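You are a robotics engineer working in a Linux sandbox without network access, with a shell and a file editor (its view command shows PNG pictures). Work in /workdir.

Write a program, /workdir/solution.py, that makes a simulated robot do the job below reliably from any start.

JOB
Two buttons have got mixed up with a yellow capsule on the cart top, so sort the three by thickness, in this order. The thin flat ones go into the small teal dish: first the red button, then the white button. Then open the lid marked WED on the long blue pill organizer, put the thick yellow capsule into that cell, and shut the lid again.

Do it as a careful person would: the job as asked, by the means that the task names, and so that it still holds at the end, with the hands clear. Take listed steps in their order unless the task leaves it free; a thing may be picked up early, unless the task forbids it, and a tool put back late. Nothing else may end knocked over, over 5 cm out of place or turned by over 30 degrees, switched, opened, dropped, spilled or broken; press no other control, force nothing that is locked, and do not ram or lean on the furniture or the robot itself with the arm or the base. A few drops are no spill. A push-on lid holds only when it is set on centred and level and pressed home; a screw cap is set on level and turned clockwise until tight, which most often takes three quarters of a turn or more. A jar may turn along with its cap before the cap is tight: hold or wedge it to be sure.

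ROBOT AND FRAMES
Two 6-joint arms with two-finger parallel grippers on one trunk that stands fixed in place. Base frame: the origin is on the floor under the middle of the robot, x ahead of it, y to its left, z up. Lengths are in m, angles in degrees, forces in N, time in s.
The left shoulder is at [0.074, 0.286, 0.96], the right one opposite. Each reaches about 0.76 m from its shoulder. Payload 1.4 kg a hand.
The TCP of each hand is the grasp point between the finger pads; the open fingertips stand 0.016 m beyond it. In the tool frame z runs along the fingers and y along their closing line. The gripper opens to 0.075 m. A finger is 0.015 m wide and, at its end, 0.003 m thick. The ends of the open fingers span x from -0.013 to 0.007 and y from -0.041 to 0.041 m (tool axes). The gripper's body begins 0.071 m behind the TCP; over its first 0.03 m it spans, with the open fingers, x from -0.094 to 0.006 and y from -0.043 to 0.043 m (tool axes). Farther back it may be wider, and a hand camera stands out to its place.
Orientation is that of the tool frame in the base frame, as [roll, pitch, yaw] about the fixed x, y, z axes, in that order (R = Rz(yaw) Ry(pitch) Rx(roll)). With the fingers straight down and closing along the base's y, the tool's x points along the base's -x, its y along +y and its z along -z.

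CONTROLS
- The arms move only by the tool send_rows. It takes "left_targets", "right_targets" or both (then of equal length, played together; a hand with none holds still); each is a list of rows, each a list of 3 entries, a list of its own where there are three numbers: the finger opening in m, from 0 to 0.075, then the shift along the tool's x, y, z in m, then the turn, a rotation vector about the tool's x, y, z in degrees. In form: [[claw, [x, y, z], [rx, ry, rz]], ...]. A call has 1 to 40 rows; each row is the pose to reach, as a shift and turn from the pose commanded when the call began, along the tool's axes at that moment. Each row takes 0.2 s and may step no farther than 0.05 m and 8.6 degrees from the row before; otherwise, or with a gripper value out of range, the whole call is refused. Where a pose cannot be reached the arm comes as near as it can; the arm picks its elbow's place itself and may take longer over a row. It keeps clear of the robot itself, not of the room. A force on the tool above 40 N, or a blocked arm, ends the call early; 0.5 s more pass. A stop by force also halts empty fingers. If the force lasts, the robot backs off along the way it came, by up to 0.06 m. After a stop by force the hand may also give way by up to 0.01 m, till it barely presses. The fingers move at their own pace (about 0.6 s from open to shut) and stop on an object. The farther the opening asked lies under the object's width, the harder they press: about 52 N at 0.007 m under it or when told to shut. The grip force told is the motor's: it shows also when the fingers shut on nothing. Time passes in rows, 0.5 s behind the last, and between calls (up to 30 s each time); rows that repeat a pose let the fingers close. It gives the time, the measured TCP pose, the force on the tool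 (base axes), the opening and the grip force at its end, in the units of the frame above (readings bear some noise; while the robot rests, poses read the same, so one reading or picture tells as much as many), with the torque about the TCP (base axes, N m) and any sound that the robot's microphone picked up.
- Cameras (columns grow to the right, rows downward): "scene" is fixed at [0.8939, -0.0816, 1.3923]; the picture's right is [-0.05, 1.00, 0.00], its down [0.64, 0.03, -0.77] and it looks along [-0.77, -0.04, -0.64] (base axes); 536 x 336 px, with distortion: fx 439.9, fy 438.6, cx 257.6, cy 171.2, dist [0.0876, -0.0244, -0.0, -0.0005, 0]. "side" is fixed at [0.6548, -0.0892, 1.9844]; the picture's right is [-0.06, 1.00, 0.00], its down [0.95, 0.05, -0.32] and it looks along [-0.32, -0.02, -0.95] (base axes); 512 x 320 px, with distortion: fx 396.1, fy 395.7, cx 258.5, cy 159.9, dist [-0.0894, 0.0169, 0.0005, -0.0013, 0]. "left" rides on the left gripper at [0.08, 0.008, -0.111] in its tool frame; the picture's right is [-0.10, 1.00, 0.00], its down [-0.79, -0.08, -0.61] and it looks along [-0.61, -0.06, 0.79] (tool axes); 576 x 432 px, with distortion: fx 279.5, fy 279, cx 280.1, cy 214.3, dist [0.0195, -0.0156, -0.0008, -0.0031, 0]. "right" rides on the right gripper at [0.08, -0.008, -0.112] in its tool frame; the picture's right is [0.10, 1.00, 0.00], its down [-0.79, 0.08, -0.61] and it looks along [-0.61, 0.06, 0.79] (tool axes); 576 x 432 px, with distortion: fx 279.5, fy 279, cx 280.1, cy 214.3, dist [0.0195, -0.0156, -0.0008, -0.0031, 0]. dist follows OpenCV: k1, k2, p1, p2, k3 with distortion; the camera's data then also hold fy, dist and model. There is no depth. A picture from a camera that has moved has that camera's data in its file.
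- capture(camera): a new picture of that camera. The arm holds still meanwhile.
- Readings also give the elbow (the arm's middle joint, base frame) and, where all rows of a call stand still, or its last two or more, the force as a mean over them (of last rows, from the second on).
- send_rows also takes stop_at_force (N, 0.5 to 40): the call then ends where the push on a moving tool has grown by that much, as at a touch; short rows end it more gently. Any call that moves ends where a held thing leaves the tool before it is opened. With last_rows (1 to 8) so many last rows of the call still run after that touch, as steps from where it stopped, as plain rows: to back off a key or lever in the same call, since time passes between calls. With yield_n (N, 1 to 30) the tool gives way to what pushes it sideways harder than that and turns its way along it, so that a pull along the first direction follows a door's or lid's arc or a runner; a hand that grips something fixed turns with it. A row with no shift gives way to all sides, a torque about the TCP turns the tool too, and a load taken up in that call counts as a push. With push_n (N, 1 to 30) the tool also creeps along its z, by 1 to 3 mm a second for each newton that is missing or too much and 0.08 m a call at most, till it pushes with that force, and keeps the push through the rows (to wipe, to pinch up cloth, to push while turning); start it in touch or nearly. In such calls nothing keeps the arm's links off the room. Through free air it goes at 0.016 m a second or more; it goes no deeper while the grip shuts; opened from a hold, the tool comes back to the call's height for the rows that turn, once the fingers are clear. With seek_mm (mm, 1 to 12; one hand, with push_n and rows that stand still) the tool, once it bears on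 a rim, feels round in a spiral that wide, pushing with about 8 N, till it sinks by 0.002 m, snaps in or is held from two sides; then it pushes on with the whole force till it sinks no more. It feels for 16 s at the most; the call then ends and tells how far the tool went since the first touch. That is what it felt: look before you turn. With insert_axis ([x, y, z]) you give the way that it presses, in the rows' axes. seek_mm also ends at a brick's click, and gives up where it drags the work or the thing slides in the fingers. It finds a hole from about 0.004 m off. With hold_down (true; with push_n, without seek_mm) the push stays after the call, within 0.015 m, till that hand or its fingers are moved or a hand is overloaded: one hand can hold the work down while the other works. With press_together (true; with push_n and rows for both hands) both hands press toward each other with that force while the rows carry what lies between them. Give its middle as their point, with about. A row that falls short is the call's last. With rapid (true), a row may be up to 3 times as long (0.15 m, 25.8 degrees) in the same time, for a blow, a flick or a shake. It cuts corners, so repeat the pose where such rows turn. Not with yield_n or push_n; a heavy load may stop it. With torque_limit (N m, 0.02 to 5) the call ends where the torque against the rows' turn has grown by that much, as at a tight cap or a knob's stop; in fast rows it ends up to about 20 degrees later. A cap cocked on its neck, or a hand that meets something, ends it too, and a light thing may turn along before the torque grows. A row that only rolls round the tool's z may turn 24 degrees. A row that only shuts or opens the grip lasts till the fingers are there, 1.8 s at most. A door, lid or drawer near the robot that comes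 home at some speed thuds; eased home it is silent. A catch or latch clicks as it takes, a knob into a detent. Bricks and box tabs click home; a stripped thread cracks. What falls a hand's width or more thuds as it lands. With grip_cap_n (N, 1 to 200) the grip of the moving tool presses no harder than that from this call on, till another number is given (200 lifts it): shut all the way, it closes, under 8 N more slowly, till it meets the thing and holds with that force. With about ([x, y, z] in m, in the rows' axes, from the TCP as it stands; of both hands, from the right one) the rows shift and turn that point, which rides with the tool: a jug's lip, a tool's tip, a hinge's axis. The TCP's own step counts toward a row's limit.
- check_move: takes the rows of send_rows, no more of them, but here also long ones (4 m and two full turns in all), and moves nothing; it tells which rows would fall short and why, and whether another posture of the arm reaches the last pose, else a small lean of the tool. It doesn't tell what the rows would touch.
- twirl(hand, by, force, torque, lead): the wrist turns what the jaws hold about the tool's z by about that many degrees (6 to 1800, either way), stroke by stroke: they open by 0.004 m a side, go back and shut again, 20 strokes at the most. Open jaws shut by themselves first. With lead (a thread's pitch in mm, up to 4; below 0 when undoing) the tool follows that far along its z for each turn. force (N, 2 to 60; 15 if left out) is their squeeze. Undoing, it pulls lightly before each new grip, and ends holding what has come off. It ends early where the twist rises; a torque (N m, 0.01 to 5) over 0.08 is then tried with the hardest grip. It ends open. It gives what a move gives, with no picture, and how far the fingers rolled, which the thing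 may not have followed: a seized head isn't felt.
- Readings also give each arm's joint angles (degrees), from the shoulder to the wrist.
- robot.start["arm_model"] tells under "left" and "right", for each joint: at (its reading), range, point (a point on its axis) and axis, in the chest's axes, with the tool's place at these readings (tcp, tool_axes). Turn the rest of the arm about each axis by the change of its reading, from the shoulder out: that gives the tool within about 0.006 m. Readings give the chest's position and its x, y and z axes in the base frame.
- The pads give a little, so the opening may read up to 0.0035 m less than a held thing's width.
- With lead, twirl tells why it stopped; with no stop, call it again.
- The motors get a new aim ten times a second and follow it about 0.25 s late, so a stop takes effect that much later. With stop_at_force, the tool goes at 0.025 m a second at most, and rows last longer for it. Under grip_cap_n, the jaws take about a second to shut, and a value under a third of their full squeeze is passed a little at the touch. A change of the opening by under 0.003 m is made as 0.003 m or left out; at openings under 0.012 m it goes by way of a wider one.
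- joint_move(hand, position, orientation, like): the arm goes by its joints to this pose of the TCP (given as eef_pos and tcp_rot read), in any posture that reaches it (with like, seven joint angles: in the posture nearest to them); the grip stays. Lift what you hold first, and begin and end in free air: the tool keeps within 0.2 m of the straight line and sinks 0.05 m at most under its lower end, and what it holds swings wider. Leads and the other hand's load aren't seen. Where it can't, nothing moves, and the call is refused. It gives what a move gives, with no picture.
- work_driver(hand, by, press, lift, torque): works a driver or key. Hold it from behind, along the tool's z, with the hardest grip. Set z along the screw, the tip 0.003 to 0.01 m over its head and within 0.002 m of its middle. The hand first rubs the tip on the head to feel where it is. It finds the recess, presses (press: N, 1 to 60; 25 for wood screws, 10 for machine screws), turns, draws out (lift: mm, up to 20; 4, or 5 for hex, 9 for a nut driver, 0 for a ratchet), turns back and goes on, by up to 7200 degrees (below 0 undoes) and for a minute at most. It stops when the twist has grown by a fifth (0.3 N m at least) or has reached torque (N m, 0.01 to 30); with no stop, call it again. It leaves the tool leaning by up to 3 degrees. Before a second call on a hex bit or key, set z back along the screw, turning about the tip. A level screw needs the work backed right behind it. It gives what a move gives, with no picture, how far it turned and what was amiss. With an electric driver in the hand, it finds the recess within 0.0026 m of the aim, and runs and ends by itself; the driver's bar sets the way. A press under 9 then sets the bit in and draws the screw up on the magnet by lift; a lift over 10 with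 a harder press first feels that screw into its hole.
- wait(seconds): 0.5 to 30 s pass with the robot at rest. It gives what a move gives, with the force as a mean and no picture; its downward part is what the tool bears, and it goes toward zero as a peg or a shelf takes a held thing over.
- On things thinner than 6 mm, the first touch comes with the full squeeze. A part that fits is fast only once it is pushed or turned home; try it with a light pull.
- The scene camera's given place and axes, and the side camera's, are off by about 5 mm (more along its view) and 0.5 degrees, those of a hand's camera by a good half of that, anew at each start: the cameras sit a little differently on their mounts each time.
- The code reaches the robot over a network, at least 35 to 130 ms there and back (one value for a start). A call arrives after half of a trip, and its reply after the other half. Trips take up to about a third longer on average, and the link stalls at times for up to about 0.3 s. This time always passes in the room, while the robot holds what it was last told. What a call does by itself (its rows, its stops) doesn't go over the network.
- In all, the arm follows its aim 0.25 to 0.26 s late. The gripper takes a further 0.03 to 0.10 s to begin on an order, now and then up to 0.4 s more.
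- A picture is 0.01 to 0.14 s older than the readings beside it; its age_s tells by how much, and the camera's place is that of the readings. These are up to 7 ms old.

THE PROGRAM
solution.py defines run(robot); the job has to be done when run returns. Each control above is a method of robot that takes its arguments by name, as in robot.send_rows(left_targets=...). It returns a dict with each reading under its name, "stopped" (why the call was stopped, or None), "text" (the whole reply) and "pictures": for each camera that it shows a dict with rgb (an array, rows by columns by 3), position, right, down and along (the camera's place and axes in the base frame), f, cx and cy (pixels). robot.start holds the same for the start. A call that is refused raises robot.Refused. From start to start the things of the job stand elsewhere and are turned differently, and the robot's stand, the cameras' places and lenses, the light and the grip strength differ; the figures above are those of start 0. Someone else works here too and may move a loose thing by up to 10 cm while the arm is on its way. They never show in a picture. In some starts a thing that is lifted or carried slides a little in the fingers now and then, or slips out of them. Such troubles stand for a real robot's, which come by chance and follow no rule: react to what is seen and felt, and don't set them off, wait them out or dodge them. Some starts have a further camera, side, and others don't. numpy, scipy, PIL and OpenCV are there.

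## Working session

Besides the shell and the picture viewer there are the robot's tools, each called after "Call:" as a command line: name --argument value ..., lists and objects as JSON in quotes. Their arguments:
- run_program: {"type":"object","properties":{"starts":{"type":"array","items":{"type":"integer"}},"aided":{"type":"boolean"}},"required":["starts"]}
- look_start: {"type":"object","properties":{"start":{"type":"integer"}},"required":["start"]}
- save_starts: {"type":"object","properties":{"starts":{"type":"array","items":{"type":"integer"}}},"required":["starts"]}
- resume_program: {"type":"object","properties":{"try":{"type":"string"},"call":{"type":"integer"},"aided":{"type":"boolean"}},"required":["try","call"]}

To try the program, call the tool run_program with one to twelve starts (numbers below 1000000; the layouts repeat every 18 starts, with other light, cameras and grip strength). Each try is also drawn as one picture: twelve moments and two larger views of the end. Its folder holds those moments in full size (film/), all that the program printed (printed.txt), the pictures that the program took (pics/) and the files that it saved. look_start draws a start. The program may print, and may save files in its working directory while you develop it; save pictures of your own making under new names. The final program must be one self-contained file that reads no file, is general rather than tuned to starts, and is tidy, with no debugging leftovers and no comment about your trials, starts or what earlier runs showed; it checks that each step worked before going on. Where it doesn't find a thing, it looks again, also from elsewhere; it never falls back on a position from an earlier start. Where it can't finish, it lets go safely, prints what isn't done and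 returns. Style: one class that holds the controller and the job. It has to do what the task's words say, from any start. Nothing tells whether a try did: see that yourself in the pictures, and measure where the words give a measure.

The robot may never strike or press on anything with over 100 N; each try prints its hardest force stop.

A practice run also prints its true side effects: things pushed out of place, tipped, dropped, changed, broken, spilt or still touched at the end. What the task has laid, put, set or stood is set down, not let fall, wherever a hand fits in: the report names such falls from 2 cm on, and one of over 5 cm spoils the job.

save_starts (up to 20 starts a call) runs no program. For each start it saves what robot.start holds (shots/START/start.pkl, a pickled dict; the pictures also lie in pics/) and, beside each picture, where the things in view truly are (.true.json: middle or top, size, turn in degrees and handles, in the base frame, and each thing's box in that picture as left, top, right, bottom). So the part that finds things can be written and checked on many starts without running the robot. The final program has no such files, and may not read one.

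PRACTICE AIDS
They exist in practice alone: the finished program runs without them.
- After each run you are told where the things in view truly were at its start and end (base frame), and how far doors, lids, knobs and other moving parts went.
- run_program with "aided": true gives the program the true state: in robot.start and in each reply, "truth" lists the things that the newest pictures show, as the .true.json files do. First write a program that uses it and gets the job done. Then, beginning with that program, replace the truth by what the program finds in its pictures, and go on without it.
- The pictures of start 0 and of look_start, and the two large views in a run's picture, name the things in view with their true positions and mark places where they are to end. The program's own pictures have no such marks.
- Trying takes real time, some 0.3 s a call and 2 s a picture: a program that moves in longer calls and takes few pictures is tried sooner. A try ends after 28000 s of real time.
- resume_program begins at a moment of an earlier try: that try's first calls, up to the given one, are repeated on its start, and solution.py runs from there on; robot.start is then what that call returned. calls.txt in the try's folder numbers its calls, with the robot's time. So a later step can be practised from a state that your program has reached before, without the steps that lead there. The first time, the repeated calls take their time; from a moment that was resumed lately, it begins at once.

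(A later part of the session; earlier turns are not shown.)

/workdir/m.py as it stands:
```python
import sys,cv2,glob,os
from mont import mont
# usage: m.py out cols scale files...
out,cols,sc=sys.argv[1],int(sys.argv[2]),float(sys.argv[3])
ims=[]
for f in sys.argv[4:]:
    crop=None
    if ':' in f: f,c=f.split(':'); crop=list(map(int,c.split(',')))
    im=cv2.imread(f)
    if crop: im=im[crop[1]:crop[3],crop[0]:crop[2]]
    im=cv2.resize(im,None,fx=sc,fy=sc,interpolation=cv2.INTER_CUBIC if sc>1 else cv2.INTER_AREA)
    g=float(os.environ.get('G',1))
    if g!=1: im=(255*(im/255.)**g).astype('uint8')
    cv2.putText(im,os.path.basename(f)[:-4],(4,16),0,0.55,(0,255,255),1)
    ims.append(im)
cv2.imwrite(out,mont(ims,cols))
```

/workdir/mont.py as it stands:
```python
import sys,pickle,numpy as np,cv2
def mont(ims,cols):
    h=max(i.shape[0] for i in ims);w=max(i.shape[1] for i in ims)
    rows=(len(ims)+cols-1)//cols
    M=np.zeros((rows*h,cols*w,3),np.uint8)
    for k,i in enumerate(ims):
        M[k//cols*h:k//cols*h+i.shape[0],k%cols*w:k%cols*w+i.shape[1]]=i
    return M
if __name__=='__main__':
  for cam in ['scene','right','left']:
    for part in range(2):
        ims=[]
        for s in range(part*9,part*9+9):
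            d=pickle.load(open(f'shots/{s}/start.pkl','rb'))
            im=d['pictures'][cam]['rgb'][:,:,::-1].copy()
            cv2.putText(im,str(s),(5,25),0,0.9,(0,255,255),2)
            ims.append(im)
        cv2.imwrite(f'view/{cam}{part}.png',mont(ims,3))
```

```bash
cd /workdir
A=runs/008_start0; B=runs/009_start0; grep look $B/printed.txt | cut -c1-200; ls $B/*.jpg; python3 m.py view/a.png 3 0.55 $A/o054_left.jpg runs/007_start0/o023_right.jpg $(ls $B/o*left.jpg | tail -4) $(ls $B/o*right.jpg | tail -2) $B/o049_scene.jpg
```

```text
#0 look scene err [-0.  0.  0. -0. -0.  0.] org[ 15.9 -11.4] dis[-1.7 -0.9]
#2 look right err [ 18.7 -14.   -3.8  -1.3   3.3   1.7] org[ 15.3 -10.3] dis[-2.2 -1.8] red[-1.5  1.2] whi[-2.4 -0.3] cap[1.5 0.6]
#4 look right err [ 16.7 -16.1  -7.9  -2.6   2.8   1.9] org[18.  -7.5] tips [-6.1  0.8  4.6] True
#7 look left err [ 8.8  0.3  1.1  0.3  1.3 -0.1] org[ 15.2 -10. ] dis[-1.8 -2.1] red[-1.1  2.1] whi[-1.5 -1.2] cap[1.9 2.4]
#9 look left err [10.7 -1.9 -5.2  0.5  1.5 -0.1] org[12.7 -6.8] tips [ 3.9  3.4 -5. ] True
#11 look left err [13.2 -2.5 -4.5  1.1  1.6  0.1] org[10.9 -7.5] cap[5.2 1.2]
#13 look right err [ 17.4 -18.5  -5.4  -1.6   1.5   1.9] org[15.1 -4. ] red[-4.1 -4.2] cap[ 0.1 -1.9]
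#16 look right err [ 18.  -18.2  -6.5  -1.5   1.5   1.9] org[15.4 -4.2] cap[-1.2 -1.7]
#28 look left err [14.7 -1.9 -7.2  0.9  1.3 -0.3] org[12.7 -5.8]
#33 look left err [14.4 -4.  -7.   1.2  0.9 -0. ] org[13. -3.]
#38 look left err [14.1 -4.2 -7.3  1.1  0.9  0.2] org[12.3 -2.8]
#39 look scene err [-1.   1.3 -0.5  0.1  0.1 -0. ] org[14.2 -8.9] dis[-2.  -1.3]
#48 look left err [11.6 -4.1 -8.1  4.   0.6  0.9] org[14.6 -8. ]
#49 look scene err [-1.8  1.6 -1.6 -0.   0.  -0.2] org[14.6 -8.7] dis[-1.9 -1. ]
runs/009_start0/o000_scene.jpg
runs/009_start0/o002_right.jpg
runs/009_start0/o004_right.jpg
runs/009_start0/o007_left.jpg
runs/009_start0/o009_left.jpg
runs/009_start0/o011_left.jpg
runs/009_start0/o013_right.jpg
runs/009_start0/o016_right.jpg
runs/009_start0/o028_left.jpg
runs/009_start0/o033_left.jpg
runs/009_start0/o038_left.jpg
runs/009_start0/o039_scene.jpg
runs/009_start0/o048_left.jpg
runs/009_start0/o049_scene.jpg
```

View /workdir/view/a.png

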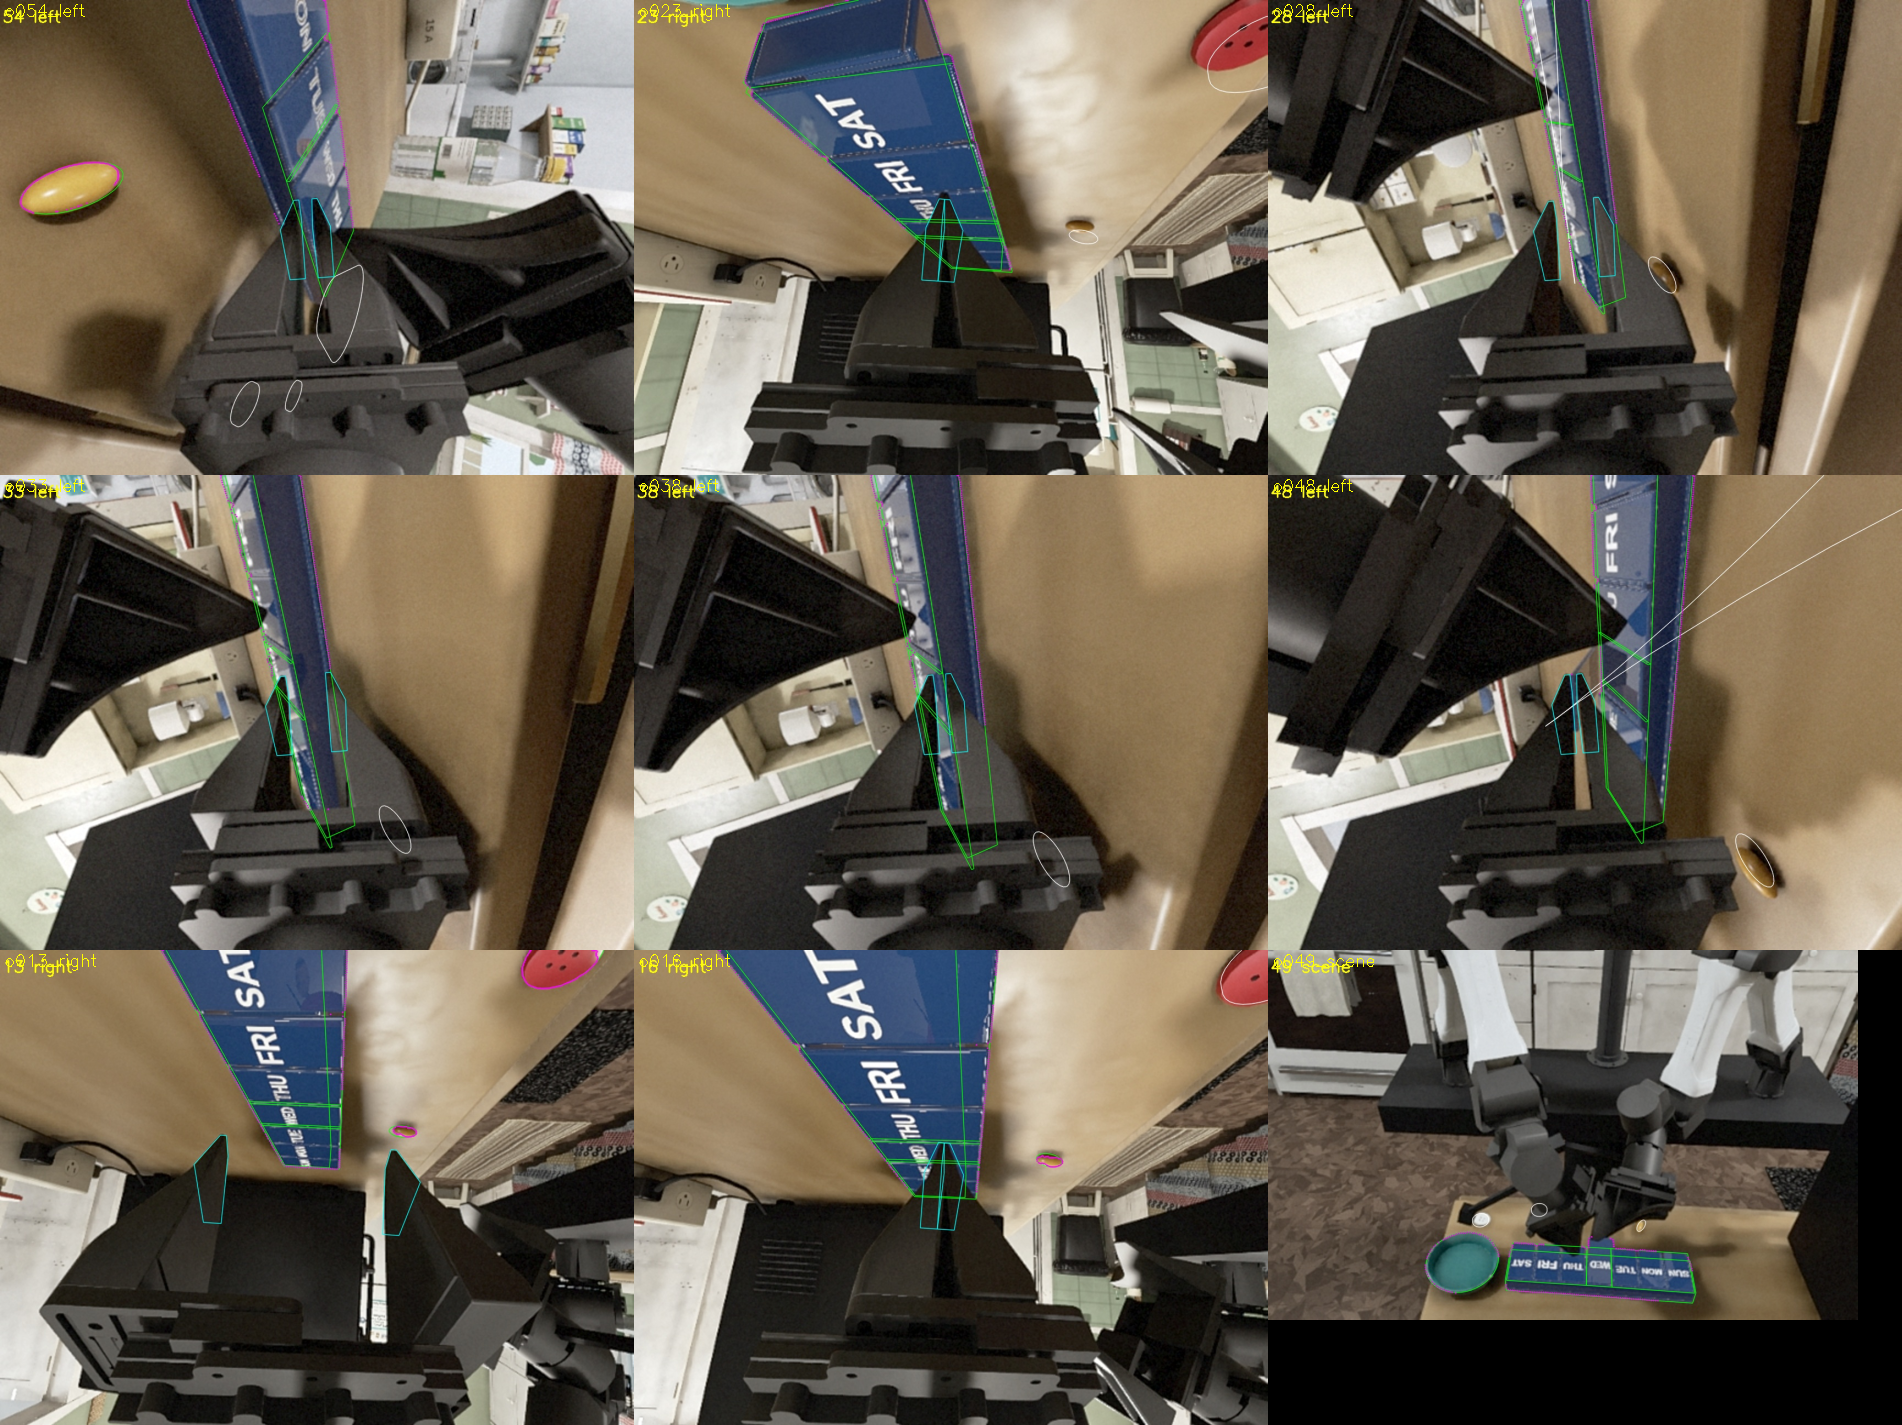

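```bash
cd /workdir && ls && cat build.sh && cat src/a_head.py src/a_init.py
```

```text
build.sh
cal0.pkl
draw.py
exp
fit.py
m.py
mont.py
pics
runs
shots
solution.py
src
start0
t.py
t2.py
tools_sum.py
tv.py
view
#!/bin/sh
# build.sh [tail files]: concatenates the parts into solution.py
cd /workdir; cat src/a_head.py src/a_init.py src/b_vision.py src/c_motion.py $(ls src/d_*.py src/e_*.py 2>/dev/null) "$@" > solution.py; python3 -c "import ast;ast.parse(open('solution.py').read())"
"""Put two buttons into a dish and a capsule into the WED cell of a pill organizer.

The arms' readings are off by millimetres and degrees, so every picture is used twice: the
outlines of the known shapes tell where the things are, and also where the camera truly is.
Lengths are in metres and angles in degrees.
"""
from itertools import product
from types import SimpleNamespace

import cv2
import numpy as np
from scipy import ndimage
from scipy.optimize import least_squares
from scipy.spatial.transform import Rotation

HANDS = ("left", "right")
RED, WHITE, CAPSULE, DISH, ORGANIZER = "red button", "white button", "capsule", "dish", "organizer"
SMALL = (RED, WHITE, CAPSULE)
DAYS = ("SUN", "MON", "TUE", "WED", "THU", "FRI", "SAT")
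UP = np.array([0.0, 0.0, 1.0])

# The organizer's frame: origin under its middle, x toward the hinges, y along the row of cells.
BODY = np.array([0.025, 0.126, 0.024])
CELL_PITCH, CELL_FLOOR = 0.0357, 0.004
LID_LENGTH, LID_WIDTH, LID_TOP = 0.0613, 0.034, 0.0256
HINGE_X, HINGE_Z = 0.0255, 0.025
BUTTON_RADIUS, BUTTON_HEIGHT = 0.0126, 0.003
CAPSULE_RADII = np.array([0.012, 0.005, 0.005])
DISH_RADIUS, DISH_FOOT, DISH_HEIGHT, DISH_FLOOR = 0.0502, 0.034, 0.0202, 0.006

# A finger's sections: place along the tool's z, its two edges in x, and its thickness.
FINGER = ((0.016, -0.0057, 0.0052, 0.0026), (-0.006, -0.028, 0.0037, 0.0079),
          (-0.024, -0.045, 0.005, 0.013), (-0.054, -0.075, 0.006, 0.023), (-0.071, -0.094, 0.006, 0.023))
FINGER_END = FINGER[0][0]
OPEN = 0.075
JOINT_LAG = np.array([0.1, 0.55, 0.4, 0.2, 0.2, 0.2])
JOINT_STIFFNESS = np.array([1.4, 1.4, 1.4, 0.35, 0.2, 0.2])


def turn(axis, degrees):
    return Rotation.from_euler(axis, degrees, degrees=True).as_matrix()


def from_vector(degrees):
    return cv2.Rodrigues(np.radians(np.asarray(degrees, float)))[0]


def to_vector(matrix):
    return Rotation.from_matrix(matrix).as_rotvec(degrees=True)


def hand_axes(yaw, lean, roll=0.0):
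    """Tool axes with the fingers leant from straight down toward a heading, then rolled."""
    return turn("z", yaw) @ turn("y", 180 - lean) @ turn("z", roll)


def between(start, end, step, swing):
    """Poses after one pose up to another, in steps of at most this length and this turn."""
    shift, spin = end[0] - start[0], to_vector(end[1] @ start[1].T)
    count = int(max(np.linalg.norm(shift) / step, np.linalg.norm(spin) / swing)) + 1
    return [(start[0] + shift * k / count, from_vector(spin * k / count) @ start[1]) for k in range(1, count + 1)]


def box(xs, ys, zs):
    return np.array(list(product(xs, ys, zs)), float)


def ring(radius, height, count=32):
    angle = np.arange(count) * 2 * np.pi / count
    return np.c_[radius * np.cos(angle), radius * np.sin(angle), np.full(count, height)]


def ellipsoid(radii):
    slices = [ring(np.sin(a), np.cos(a), 20) for a in np.linspace(0.05, np.pi - 0.05, 15)]
    return np.concatenate(slices)[:, ::-1] * radii


SOLIDS = {
    RED: np.r_[ring(BUTTON_RADIUS, 0), ring(BUTTON_RADIUS, BUTTON_HEIGHT)],
    WHITE: np.r_[ring(BUTTON_RADIUS, 0), ring(BUTTON_RADIUS, BUTTON_HEIGHT)],
    CAPSULE: ellipsoid(CAPSULE_RADII) + CAPSULE_RADII[2] * UP,
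    DISH: np.r_[ring(DISH_FOOT, 0, 48), ring(DISH_RADIUS, DISH_HEIGHT, 48)],
}
LINES = [np.ones((1, 27), np.uint8), np.ones((27, 1), np.uint8), np.eye(21, dtype=np.uint8),
         np.eye(21, dtype=np.uint8)[::-1].copy()]


def organizer_solids(cell_y, lid_angle):
    """The body, the shut lids on either side of a cell, and that cell's lid."""
    front, end = HINGE_X - LID_LENGTH, 3 * CELL_PITCH + LID_WIDTH / 2
    lid = box((-LID_LENGTH, 0), (cell_y - LID_WIDTH / 2, cell_y + LID_WIDTH / 2),
              (BODY[2] - HINGE_Z, LID_TOP - HINGE_Z))
    solids = [box((-BODY[0], BODY[0]), (-BODY[1], BODY[1]), (0, BODY[2])),
              lid @ turn("y", lid_angle).T + [HINGE_X, 0, HINGE_Z]]
    for side in (-1, 1):
        solids.append(box((front, HINGE_X), (cell_y + side * LID_WIDTH / 2, side * end),
                          (BODY[2], LID_TOP)))
    return solids


def finger_solids(gap, sections):
    return [np.concatenate([box((far, near), (side * gap / 2, side * (gap / 2 + thick)), (z,))
                            for z, far, near, thick in sections]) for side in (-1, 1)]


def hand_points(gap):
    """Points that outline the gripper, its camera and the wrist, in the tool's frame."""
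    sections = np.array(FINGER)[::-1]
    points = []
    for z in np.arange(FINGER_END, sections[0, 0], -0.005):
        far, near, thick = (np.interp(z, sections[:, 0], sections[:, k]) for k in (1, 2, 3))
        points.append(box(np.linspace(far, near, 4), np.outer((-1, 1), (gap / 2, gap / 2 + thick)).ravel(), (z,)))
    points.append(box(np.linspace(-0.094, 0.02, 4), (-0.048, 0, 0.048), (-0.071, -0.105)))
    points.append(box((0.055, 0.105), (-0.028, 0.028), (-0.098, -0.145)))
    points += [ring(radius, z, 8) for radius, z in ((0.04, -0.13), (0.04, -0.16), (0.06, -0.2))]
    return np.concatenate(points)


def box_distance(points, low, high):
    beyond = np.maximum(low - points, points - high)
    return np.linalg.norm(np.maximum(beyond, 0), axis=1) + np.minimum(beyond.max(1), 0)


def silhouette(solid, position, axes):
    local = (solid - position) @ axes
    flat = local[:, :2] / np.maximum(local[:, 2:], 0.01)
    return flat[cv2.convexHull(flat.astype(np.float32), returnPoints=False).ravel()]


def outline_error(rays, solids, position, axes):
    """Signed distance of image points, at unit focal length, from the solids' joint outline."""
    error = np.full(len(rays), np.inf)
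    for solid in solids:
        hull = silhouette(solid, position, axes)
        edge = np.roll(hull, -1, 0) - hull
        normal = np.c_[edge[:, 1], -edge[:, 0]] / np.linalg.norm(edge, axis=1)[:, None]
        error = np.minimum(error, (rays @ normal.T - (normal * hull).sum(1)).max(1))
    return error


def soften(error, scale):
    """Residuals whose squares add up to a Cauchy loss."""
    return np.sign(error) * scale * np.sqrt(np.log1p((error / scale) ** 2))


def trace(mask, score, backdrop, reach=2.5):
    """Subpixel points on the rim of a mask, where a trusted backdrop lies outside of it."""
    contours = cv2.findContours(mask.astype(np.uint8), cv2.RETR_EXTERNAL, cv2.CHAIN_APPROX_NONE)[0]
    if not contours:
        return np.zeros((0, 2))
    rim = np.concatenate(contours).reshape(-1, 2)
    smooth = cv2.GaussianBlur(mask.astype(np.float32), (0, 0), 1.5)
    normal = -np.c_[cv2.Sobel(smooth, -1, 1, 0)[rim[:, 1], rim[:, 0]],
                    cv2.Sobel(smooth, -1, 0, 1)[rim[:, 1], rim[:, 0]]]
    normal /= np.linalg.norm(normal, axis=1)[:, None] + 1e-9
    steps = np.linspace(-reach, reach + 1, 15)
    across = rim[:, None] + normal[:, None] * steps[:, None]
    value = ndimage.map_coordinates(score, [across[..., 1], across[..., 0]], order=1, mode="nearest")
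    inside, outside = value[:, :2].mean(1), value[:, -2:].mean(1)
    share = np.clip((value - outside[:, None]) / (inside - outside + 1e-9)[:, None], 0, 1)
    offset = steps[0] + ((share[:, 1:] + share[:, :-1]) / 2 * np.diff(steps)).sum(1)
    beyond = rim + normal * (reach + 1.5)
    trusted = ndimage.map_coordinates(backdrop.astype(np.uint8), beyond.T[::-1], order=0) > 0
    return (rim + normal * offset[:, None])[trusted & (inside > outside) & normal.any(1)]


def to_rays(view, pixels):
    if len(pixels) == 0:
        return np.zeros((0, 2))
    pixels = np.array(pixels, float).reshape(-1, 1, 2)
    return cv2.undistortPoints(pixels, view.matrix, view.dist).reshape(-1, 2)


def evidence(view, rim, mask):
    """Rays through the rim of a thing, and a few through its inside."""
    inside = np.argwhere(ndimage.binary_erosion(mask))[:, ::-1]
    return to_rays(view, rim), to_rays(view, inside[::len(inside) // 40 + 1])


def misfit(view, seen, solids, position, axes):
    """Pixels by which a rim lies off the solids' outline, and by which an inside lies beyond it."""
    error = outline_error(np.concatenate(seen), solids, position, axes) * view.focal
    return error[:len(seen[0])], np.maximum(error[len(seen[0]):], 0)


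def to_pixels(view, points):
    """Where points of the room show in a view; far outside it if they can't be seen."""
    local = (np.asarray(points, float) - view.position) @ view.axes
    x, y = np.moveaxis(local[..., :2] / np.maximum(local[..., 2:], 1e-3), -1, 0)
    k1, k2, p1, p2, k3 = view.dist
    r2 = x * x + y * y
    gain = 1 + r2 * (k1 + r2 * (k2 + r2 * k3))
    bent = np.stack([x * gain + 2 * p1 * x * y + p2 * (r2 + 2 * x * x),
                     y * gain + 2 * p2 * x * y + p1 * (r2 + 2 * y * y)], -1)
    pixels = bent * np.diag(view.matrix)[:2] + view.matrix[:2, 2]
    return np.where((r2 < 2.5)[..., None], pixels, -1e4)


def on_level(view, rays, height):
    """Where rays meet a level plane; very far off if they pass above it."""
    way = np.c_[rays, np.ones(len(rays))] @ view.axes.T
    return view.position + way * ((height - view.position[2]) / np.minimum(way[:, 2:], -1e-4))


def sample(view, image, points):
    """An image's values at a two-dimensional array of points of the room."""
    pixels = to_pixels(view, points).astype(np.float32)
    return cv2.remap(image.astype(np.float32), pixels[..., 0], pixels[..., 1], cv2.INTER_LINEAR)


def grid(xs, ys, height):
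    return np.stack(np.broadcast_arrays(xs[:, None], ys[None, :], height), -1)


def colours(rgb):
    """Masks of the colours that matter, and for each thing a score that is high on it."""
    red, green, blue = np.moveaxis(rgb, -1, 0)
    r, g, b = np.moveaxis(cv2.GaussianBlur(rgb, (0, 0), 0.8), -1, 0)
    total = r + g + b + 15
    masks = {
        "wood": ((r - b) / total > 0.05) & (r > 40) & (g > 0.5 * r) & (g < 1.05 * r) & (g > b),
        "bluish": (b - g) / total > -0.012,
        ORGANIZER: ((b - r) / total > 0.08) & ((b - g) / total > 0.06),
        DISH: ((g - r) / total > 0.07) & ((b - g) / total < 0.05) & (b > 0.65 * g),
        RED: ((r - g) / total > 0.24) & ((g - b) / total < 0.1),
    }
    near_wood = masks["wood"] & (cv2.blur(masks[ORGANIZER].astype(np.float32), (121, 121)) > 0.001)
    warmth = np.median(((r + g) / 2 / (b + 1))[near_wood]) if near_wood.any() else 2.0
    scores = {
        ORGANIZER: blue - red,
        DISH: green + blue - 2 * red,
        RED: red - 2 * green + blue,
        WHITE: rgb.min(2),
        CAPSULE: (red + green) / 2 - 0.75 * warmth * blue,
    }
    return masks, scores

class PillSorter:
    """The controller and the job."""

    def __init__(self, robot):
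        self.robot = robot
        self.reading = dict(robot.start)
        self.arms = {hand: self.make_arm(hand) for hand in HANDS}
        self.error = {camera: np.zeros(6) for camera in robot.start["pictures"]}
        self.aligned = set()
        self.top = self.reading["chest position"][2] - 0.15
        self.things = {}
        self.cell_y, self.lid_angle = 0.0, 0.0

    def make_arm(self, hand):
        model, picture = self.reading["arm_model"][hand], self.reading["pictures"][hand]
        joints = [k for k, axis in enumerate(model["axis"]) if any(axis)]
        chest, chest_axes = np.array(self.reading["chest position"]), np.array(self.reading["chest axes"])
        position, tool = self.read_pose(hand)
        place = tool.T @ (picture["position"] - position)
        axes = tool.T @ np.array([picture["right"], picture["down"], picture["along"]]).T
        return SimpleNamespace(
            joints=joints, angles=np.array(model["at"])[joints], limits=np.array(model["range"])[joints],
            points=np.array(model["point"])[joints] @ chest_axes + chest,
            axes=np.array(model["axis"])[joints] @ chest_axes, tcp=position, tool=tool,
            camera_given=place, camera_place=place, camera_axes=Rotation.from_matrix(axes).as_matrix(),
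            calibrated=False, gap=min(self.reading[hand + "_finger_gap"], OPEN), aim=(position, tool),
            lead=np.array([-JOINT_LAG, JOINT_LAG]), rising=np.zeros(len(joints), int))

    def read_pose(self, hand):
        return np.array(self.reading[hand + "_eef_pos"]), turn("xyz", self.reading[hand + "_tcp_rot"])
```

```bash
cd /workdir && cat src/b_vision.py
```

```text
    # ---- Seeing ----

    def make_view(self, camera, picture):
        """A picture with its colours sorted and its camera where it is believed to be."""
        axes = np.array([picture["right"], picture["down"], picture["along"]], float).T
        view = SimpleNamespace(
            camera=camera, rgb=picture["rgb"].astype(np.float32), focal=picture["f"],
            matrix=np.array([[picture["f"], 0, picture["cx"]],
                             [0, picture.get("fy", picture["f"]), picture["cy"]], [0, 0, 1]], float),
            dist=np.array(picture.get("dist", np.zeros(5)), float),
            read_axes=Rotation.from_matrix(axes).as_matrix(),
            pivot=np.array(picture["position"], float), tool=np.eye(3), error=self.error[camera], found={})
        if camera in HANDS:
            arm = self.arms[camera]
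            view.tool = view.read_axes @ arm.camera_axes.T
            view.pivot = view.pivot - view.tool @ arm.camera_given
        view.masks, view.scores = colours(view.rgb)
        view.clear = ~self.own_fingers(view)
        view.position, view.axes = self.camera_pose(view, self.error[camera])
        return view

    def own_fingers(self, view):
        """A generous mask of the gripper in its own camera's picture."""
        mask = np.zeros(view.rgb.shape[:2], np.uint8)
        if view.camera not in HANDS:
            return mask > 0
        arm, gap = self.arms[view.camera], self.reading[view.camera + "_finger_gap"]
        lens = SimpleNamespace(matrix=view.matrix, dist=view.dist, position=arm.camera_place, axes=arm.camera_axes)
        parts = finger_solids(gap, FINGER[:2]) + finger_solids(gap, FINGER[1:])
        for part in parts + [box((-0.094, 0.0), (-0.06, 0.06), (-0.071, -0.09))]:
            cv2.fillConvexPoly(mask, cv2.convexHull(to_pixels(lens, part).astype(np.int32)), 1)
        margin = 5 if arm.calibrated else 21
        return cv2.dilate(mask, np.ones((margin, margin))) > 0

    def camera_pose(self, view, error):
        """The camera's pose if its readings are off by this shift (mm) and turn."""
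        tilt = from_vector(error[3:])
        lever = view.tool @ self.arms[view.camera].camera_place if view.camera in HANDS else np.zeros(3)
        return view.pivot + error[:3] / 1000 + tilt @ lever, tilt @ view.read_axes

    def floor_under(self, name, place):
        return self.top + (DISH_FLOOR if name in SMALL and self.in_dish(place) else 0.0)

    def in_dish(self, place):
        return DISH in self.things and np.hypot(*(place[:2] - self.things[DISH][:2])) < 0.042

    def solids(self, name, place, floor):
        """A thing's convex parts at a place (x, y, yaw)."""
        parts = organizer_solids(self.cell_y, self.lid_angle) if name == ORGANIZER else [SOLIDS[name]]
        spin = from_vector(place[2] * UP)
        return [part @ spin.T + [place[0], place[1], floor] for part in parts]

    def blobs(self, view, name, least_area):
        """Masks of the patches of a thing's colour that could lie within reach, largest first."""
        count, labels, stats, middles = cv2.connectedComponentsWithStats(view.masks[name].astype(np.uint8))
        spots = on_level(view, to_rays(view, middles), self.top)
        return [labels == k for k in np.argsort(-stats[:, cv2.CC_STAT_AREA])
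                if k and stats[k, cv2.CC_STAT_AREA] >= least_area
                and 0.2 < spots[k, 0] < 0.8 and abs(spots[k, 1]) < 0.55]

    def fit_alone(self, view, name, seen, guess, freedom):
        """Fit one thing to what is seen of it. Its size may differ by the freedom, as if it lay
        at another height. Gives its place, that size, the rim's misfit and the fit's cost."""
        floor = self.floor_under(name, guess)

        def errors(values):
            middle = np.array([values[0] / 1000, values[1] / 1000, floor])
            solids = [middle + (solid - middle) * (1 + values[3] / 100)
                      for solid in self.solids(name, [middle[0], middle[1], values[2]], floor)]
            return misfit(view, seen, solids, view.position, view.axes)

        def residuals(values, width):
            return np.r_[soften(np.concatenate(errors(values)), width),
                         values[3] / (100 * freedom), (values[2] - guess[2]) / 100]

        values = np.r_[guess[:2] * 1000, guess[2], 0.0]
        for width in (20.0, 1.5):
            fit = least_squares(residuals, values, args=(width,), xtol=1e-5, ftol=1e-4, max_nfev=25)
            values = fit.x
        return SimpleNamespace(place=np.r_[values[:2] / 1000, values[2]], size=1 + values[3] / 100,
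                               seen=seen, error=np.abs(errors(values)[0]), cost=fit.cost)

    def perimeter(self, view, name, place):
        solid = np.concatenate(self.solids(name, place, self.floor_under(name, place)))
        hull = silhouette(solid, view.position, view.axes)
        return np.linalg.norm(np.roll(hull, 1, 0) - hull, axis=1).sum() * view.focal

    def find_organizer(self, view):
        blobs = self.blobs(view, ORGANIZER, 120)
        if not blobs:
            return None
        spots = [on_level(view, to_rays(view, np.argwhere(b)[::5, ::-1]), self.top + 0.02)[:, :2]
                 for b in blobs]
        near = [k for k, s in enumerate(spots) if np.hypot(*(s.mean(0) - spots[0].mean(0))) < 0.25]
        core = np.any([blobs[k] for k in near], 0)
        reach = 0.025 * view.focal / np.linalg.norm(view.position - [*spots[0].mean(0), self.top])
        walls = view.masks["bluish"] & view.clear & ~view.masks[DISH] & ~view.masks[RED]
        walls &= ndimage.distance_transform_edt(~core) < reach
        mask = ndimage.binary_propagation(core, mask=core | ndimage.binary_opening(walls))
        rim = trace(mask, view.scores[ORGANIZER], view.masks["wood"] & view.clear)[::2]
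        if len(rim) < 40:
            return None
        spots = np.concatenate([spots[k] for k in near]).astype(np.float32)
        corners = cv2.boxPoints(cv2.minAreaRect(spots))
        side = max(corners[1] - corners[0], corners[2] - corners[1], key=np.linalg.norm)
        guesses = [self.things[ORGANIZER]] if ORGANIZER in self.things else []
        guesses.append(np.r_[corners.mean(0), np.degrees(np.arctan2(side[1], side[0])) % 180 - 90])
        seen = evidence(view, rim, core)
        fit = min((self.fit_alone(view, ORGANIZER, seen, guess, 0.01) for guess in guesses), key=lambda f: f.cost)
        return fit if np.percentile(fit.error, 70) < 4 else None

    def find_dish(self, view):
        blobs = self.blobs(view, DISH, 150)
        if not blobs:
            return None
        rim = trace(blobs[0], view.scores[DISH], view.masks["wood"] & view.clear)[::2]
        if len(rim) < 15:
            return None
        seen = evidence(view, rim, blobs[0])
        guess = np.r_[on_level(view, seen[1], self.top + DISH_HEIGHT).mean(0)[:2], 0]
        fit = self.fit_alone(view, DISH, seen, guess, 0.02)
        share = 2 * (fit.error < 2).sum() / self.perimeter(view, DISH, fit.place)
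        return fit if share > 0.3 and abs(fit.size - 1) < 0.15 else None

    def spots_that_stand_out(self, view, name):
        """Points on the cart top where a thing's score peaks, with the scores in and around each."""
        middle = self.things[ORGANIZER]
        xs = np.arange(middle[0] - 0.24, middle[0] + 0.22, 0.0015)
        ys = np.arange(middle[1] - 0.45, middle[1] + 0.35, 0.0015)
        points = grid(xs, ys, self.top + 0.004)
        flat = cv2.GaussianBlur(sample(view, np.maximum(view.scores[name], -15), points), (0, 0), 1.2)
        span = 13 if name == CAPSULE else 23
        around = np.max([cv2.morphologyEx(flat, cv2.MORPH_OPEN, line) for line in LINES], 0)
        allowed = view.masks[RED] if name == RED else ~(view.masks[RED] | view.masks[ORGANIZER])
        lids = cv2.morphologyEx(view.masks[ORGANIZER].astype(np.uint8), cv2.MORPH_CLOSE, np.ones((9, 9)))
        rise = cv2.GaussianBlur(flat - around, (0, 0), span / 9)
        rise *= sample(view, allowed & (lids == 0), points) > 0.5
        peaks = np.argwhere((rise == ndimage.maximum_filter(rise, span)) & (rise > 8))
        peaks = sorted(map(tuple, peaks), key=lambda p: -rise[p])[:8]
        return [(points[p], flat[p], around[p]) for p in peaks]

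    def find_small(self, view, name):
        """The best of the spots whose outline has the size and shape of a small thing."""
        score = view.scores[name]
        smooth = cv2.GaussianBlur(score, (0, 0), 0.8)
        backdrop = view.masks["wood"] | view.masks[DISH]
        best, best_merit = None, 0.0
        for point, inside, outside in self.spots_that_stand_out(view, name):
            column, row = np.round(to_pixels(view, point)).astype(int)
            radius = 0.0125 * view.focal / ((point - view.position) @ view.axes[:, 2])
            window = np.zeros(score.shape, np.uint8)
            cv2.circle(window, (int(column), int(row)), int(2.2 * radius + 3), 1, -1)
            mask = ndimage.binary_fill_holes((smooth > (inside + outside) / 2) & (window > 0))
            labels = cv2.connectedComponents(mask.astype(np.uint8), connectivity=4)[1]
            label = ndimage.map_coordinates(labels, [[row], [column]], order=0)[0]
            if not label:
                continue
            mask = labels == label
            rim = trace(mask, score, backdrop, np.clip(radius / 7, 1.5, 2.5))
            if len(rim) < 10 or not self.has_colour(name, view.rgb[mask].mean(0)):
                continue
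            spots = on_level(view, to_rays(view, np.argwhere(mask)[:, ::-1]), point[2])[:, :2]
            lengthwise = np.linalg.eigh(np.cov(spots.T))[1][:, 1]
            guess = np.r_[spots.mean(0), np.degrees(np.arctan2(lengthwise[1], lengthwise[0]))]
            fit = self.fit_alone(view, name, evidence(view, rim, mask), guess, 0.03)
            good = fit.error < 0.6 + radius / 40
            share = min(1.0, 1.1 * good.sum() / self.perimeter(view, name, fit.place))
            merit = (inside - outside) * share * good.mean()
            if share > 0.42 and good.mean() > 0.6 and abs(fit.size - 1) < 0.15 and merit > best_merit:
                best, best_merit = fit, merit
            view.debug.append((name, fit.place, fit.size, share, good.mean(), inside - outside))
        return best

    @staticmethod
    def has_colour(name, rgb):
        red, green, blue = rgb
        if name == WHITE:
            return rgb.min() > 0.62 * rgb.max() and rgb.min() > 60
        if name == CAPSULE:
            return 0.52 * red < green < 1.05 * red and blue < 0.62 * green
        return green < 0.55 * red

    def adjust(self, view, found, doubt):
        """Fit the camera's error and the found things' places together to their outlines.
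        A thing far from where it was last seen counts as moved."""
        floors = [self.floor_under(name, fit.place) for name, fit in found.items()]
        scale = np.array([1000, 1000, 1])
        before = self.error[view.camera]

        def residuals(values, width):
            position, axes = self.camera_pose(view, values[:6])
            parts = [(values[:6] - before) / np.repeat(doubt, 3)]
            for (name, fit), floor, place in zip(found.items(), floors, values[6:].reshape(-1, 3)):
                error = misfit(view, fit.seen, self.solids(name, place / scale, floor), position, axes)
                trust = {ORGANIZER: 15, CAPSULE: 1.5}.get(name, 4)
                parts.append(soften(np.concatenate(error), width) * trust / np.sqrt(len(error[0])))
                shift = place - self.things.get(name, fit.place) * scale
                parts.append(soften(shift[:2] / 3, 2 * width) * (name in self.things))
                parts.append([soften(shift[2], 1.5) if name == ORGANIZER else (place[2] - fit.place[2]) / 100])
            return np.concatenate(parts)

        values = np.r_[view.error, np.concatenate([fit.place * scale for fit in found.values()])]
        for width in (4.0, 0.8):
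            values = least_squares(residuals, values, args=(width,), xtol=1e-5, ftol=1e-4, max_nfev=20).x
        view.error = values[:6]
        view.position, view.axes = self.camera_pose(view, view.error)
        for fit, place in zip(found.values(), values[6:].reshape(-1, 3)):
            fit.place = place / scale

    def measure(self, view, names):
        """Update the camera's error and the places of the big things and these small ones."""
        view.debug = []
        doubt = (3.0, 1.0) if view.camera in self.aligned else (10.0, 4.0)
        if view.camera not in HANDS:
            doubt = (4.0, 0.4)
        found = {ORGANIZER: self.find_organizer(view), DISH: self.find_dish(view)}
        found = {name: fit for name, fit in found.items() if fit}
        if found:
            self.adjust(view, found, doubt)
        if ORGANIZER in found:
            self.things.setdefault(ORGANIZER, found[ORGANIZER].place)
            self.aligned.add(view.camera)
        if ORGANIZER in self.things:
            found.update({name: fit for name in names if (fit := self.find_small(view, name))})
        if found:
            self.adjust(view, found, doubt)
        self.error[view.camera], view.found = view.error, found
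        self.things.update({name: fit.place for name, fit in found.items()})
        return view

    def measure_top(self, view):
        """Take the cart top's height from how long the organizer looks."""
        fit = self.find_organizer(view)
        if fit:
            size = self.fit_alone(view, ORGANIZER, fit.seen, fit.place, 1.0).size
            self.top = view.position[2] - (view.position[2] - self.top) / size

    def calibrate_camera(self, view):
        """Find the hand camera's true place on the hand from the open fingertips' outlines."""
        arm = self.arms[view.camera]
        tips = finger_solids(arm.gap, FINGER[:2])
        red, _, blue = np.moveaxis(view.rgb, -1, 0)
        lit = 2 * red - blue
        tool = SimpleNamespace(matrix=view.matrix, dist=view.dist, position=arm.camera_place, axes=arm.camera_axes)
        outlines = []
        for tip in tips:
            end, root = to_pixels(tool, [tip[:4].mean(0), tip[4:].mean(0)])
            window = np.zeros(lit.shape, np.uint8)
            cv2.circle(window, tuple(int(v) for v in end), 55, 1, -1)
            smooth = cv2.GaussianBlur(lit, (0, 0), 0.8)
            level = np.percentile(smooth[window > 0], [4, 60])
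            mask = (smooth < level @ [0.6, 0.4]) & ~view.masks[ORGANIZER] & ~view.masks[DISH] & (window > 0)
            labels = cv2.connectedComponents(cv2.morphologyEx(mask.astype(np.uint8), cv2.MORPH_OPEN, np.ones((2, 2))))[1]
            under = labels[int(root[1]), int(root[0]) - 12:int(root[0]) + 13]
            if not under.any():
                return
            mask = mask & ndimage.binary_dilation(labels == np.bincount(under[under > 0]).argmax())
            rim = trace(mask, -lit, view.masks["wood"] & (smooth > level.mean()))
            rim = rim[np.linalg.norm(rim - end, axis=1) < 45]
            if len(rim) < 40:
                return
            outlines.append(rim[rim[:, 1] < rim[:, 1].min() + 28])
        rays = [to_rays(view, rim) for rim in outlines]

        def errors(shift):
            return [outline_error(r, [tip], arm.camera_given + shift / 1000, arm.camera_axes) * view.focal
                    for r, tip in zip(rays, tips)]

        shift = np.zeros(3)
        for width in (8.0, 0.8):
            shift = least_squares(lambda s: np.r_[soften(np.concatenate(errors(s)), width), s / 5], shift).x
        view.tipdebug = (shift, [(len(e), (np.abs(e) < 1).mean()) for e in errors(shift)], rays)
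        if all((np.abs(e) < 1).sum() > 42 for e in errors(shift)) and np.abs(shift).max() < 12:
            arm.camera_place, arm.calibrated = arm.camera_given + shift / 1000, True
```

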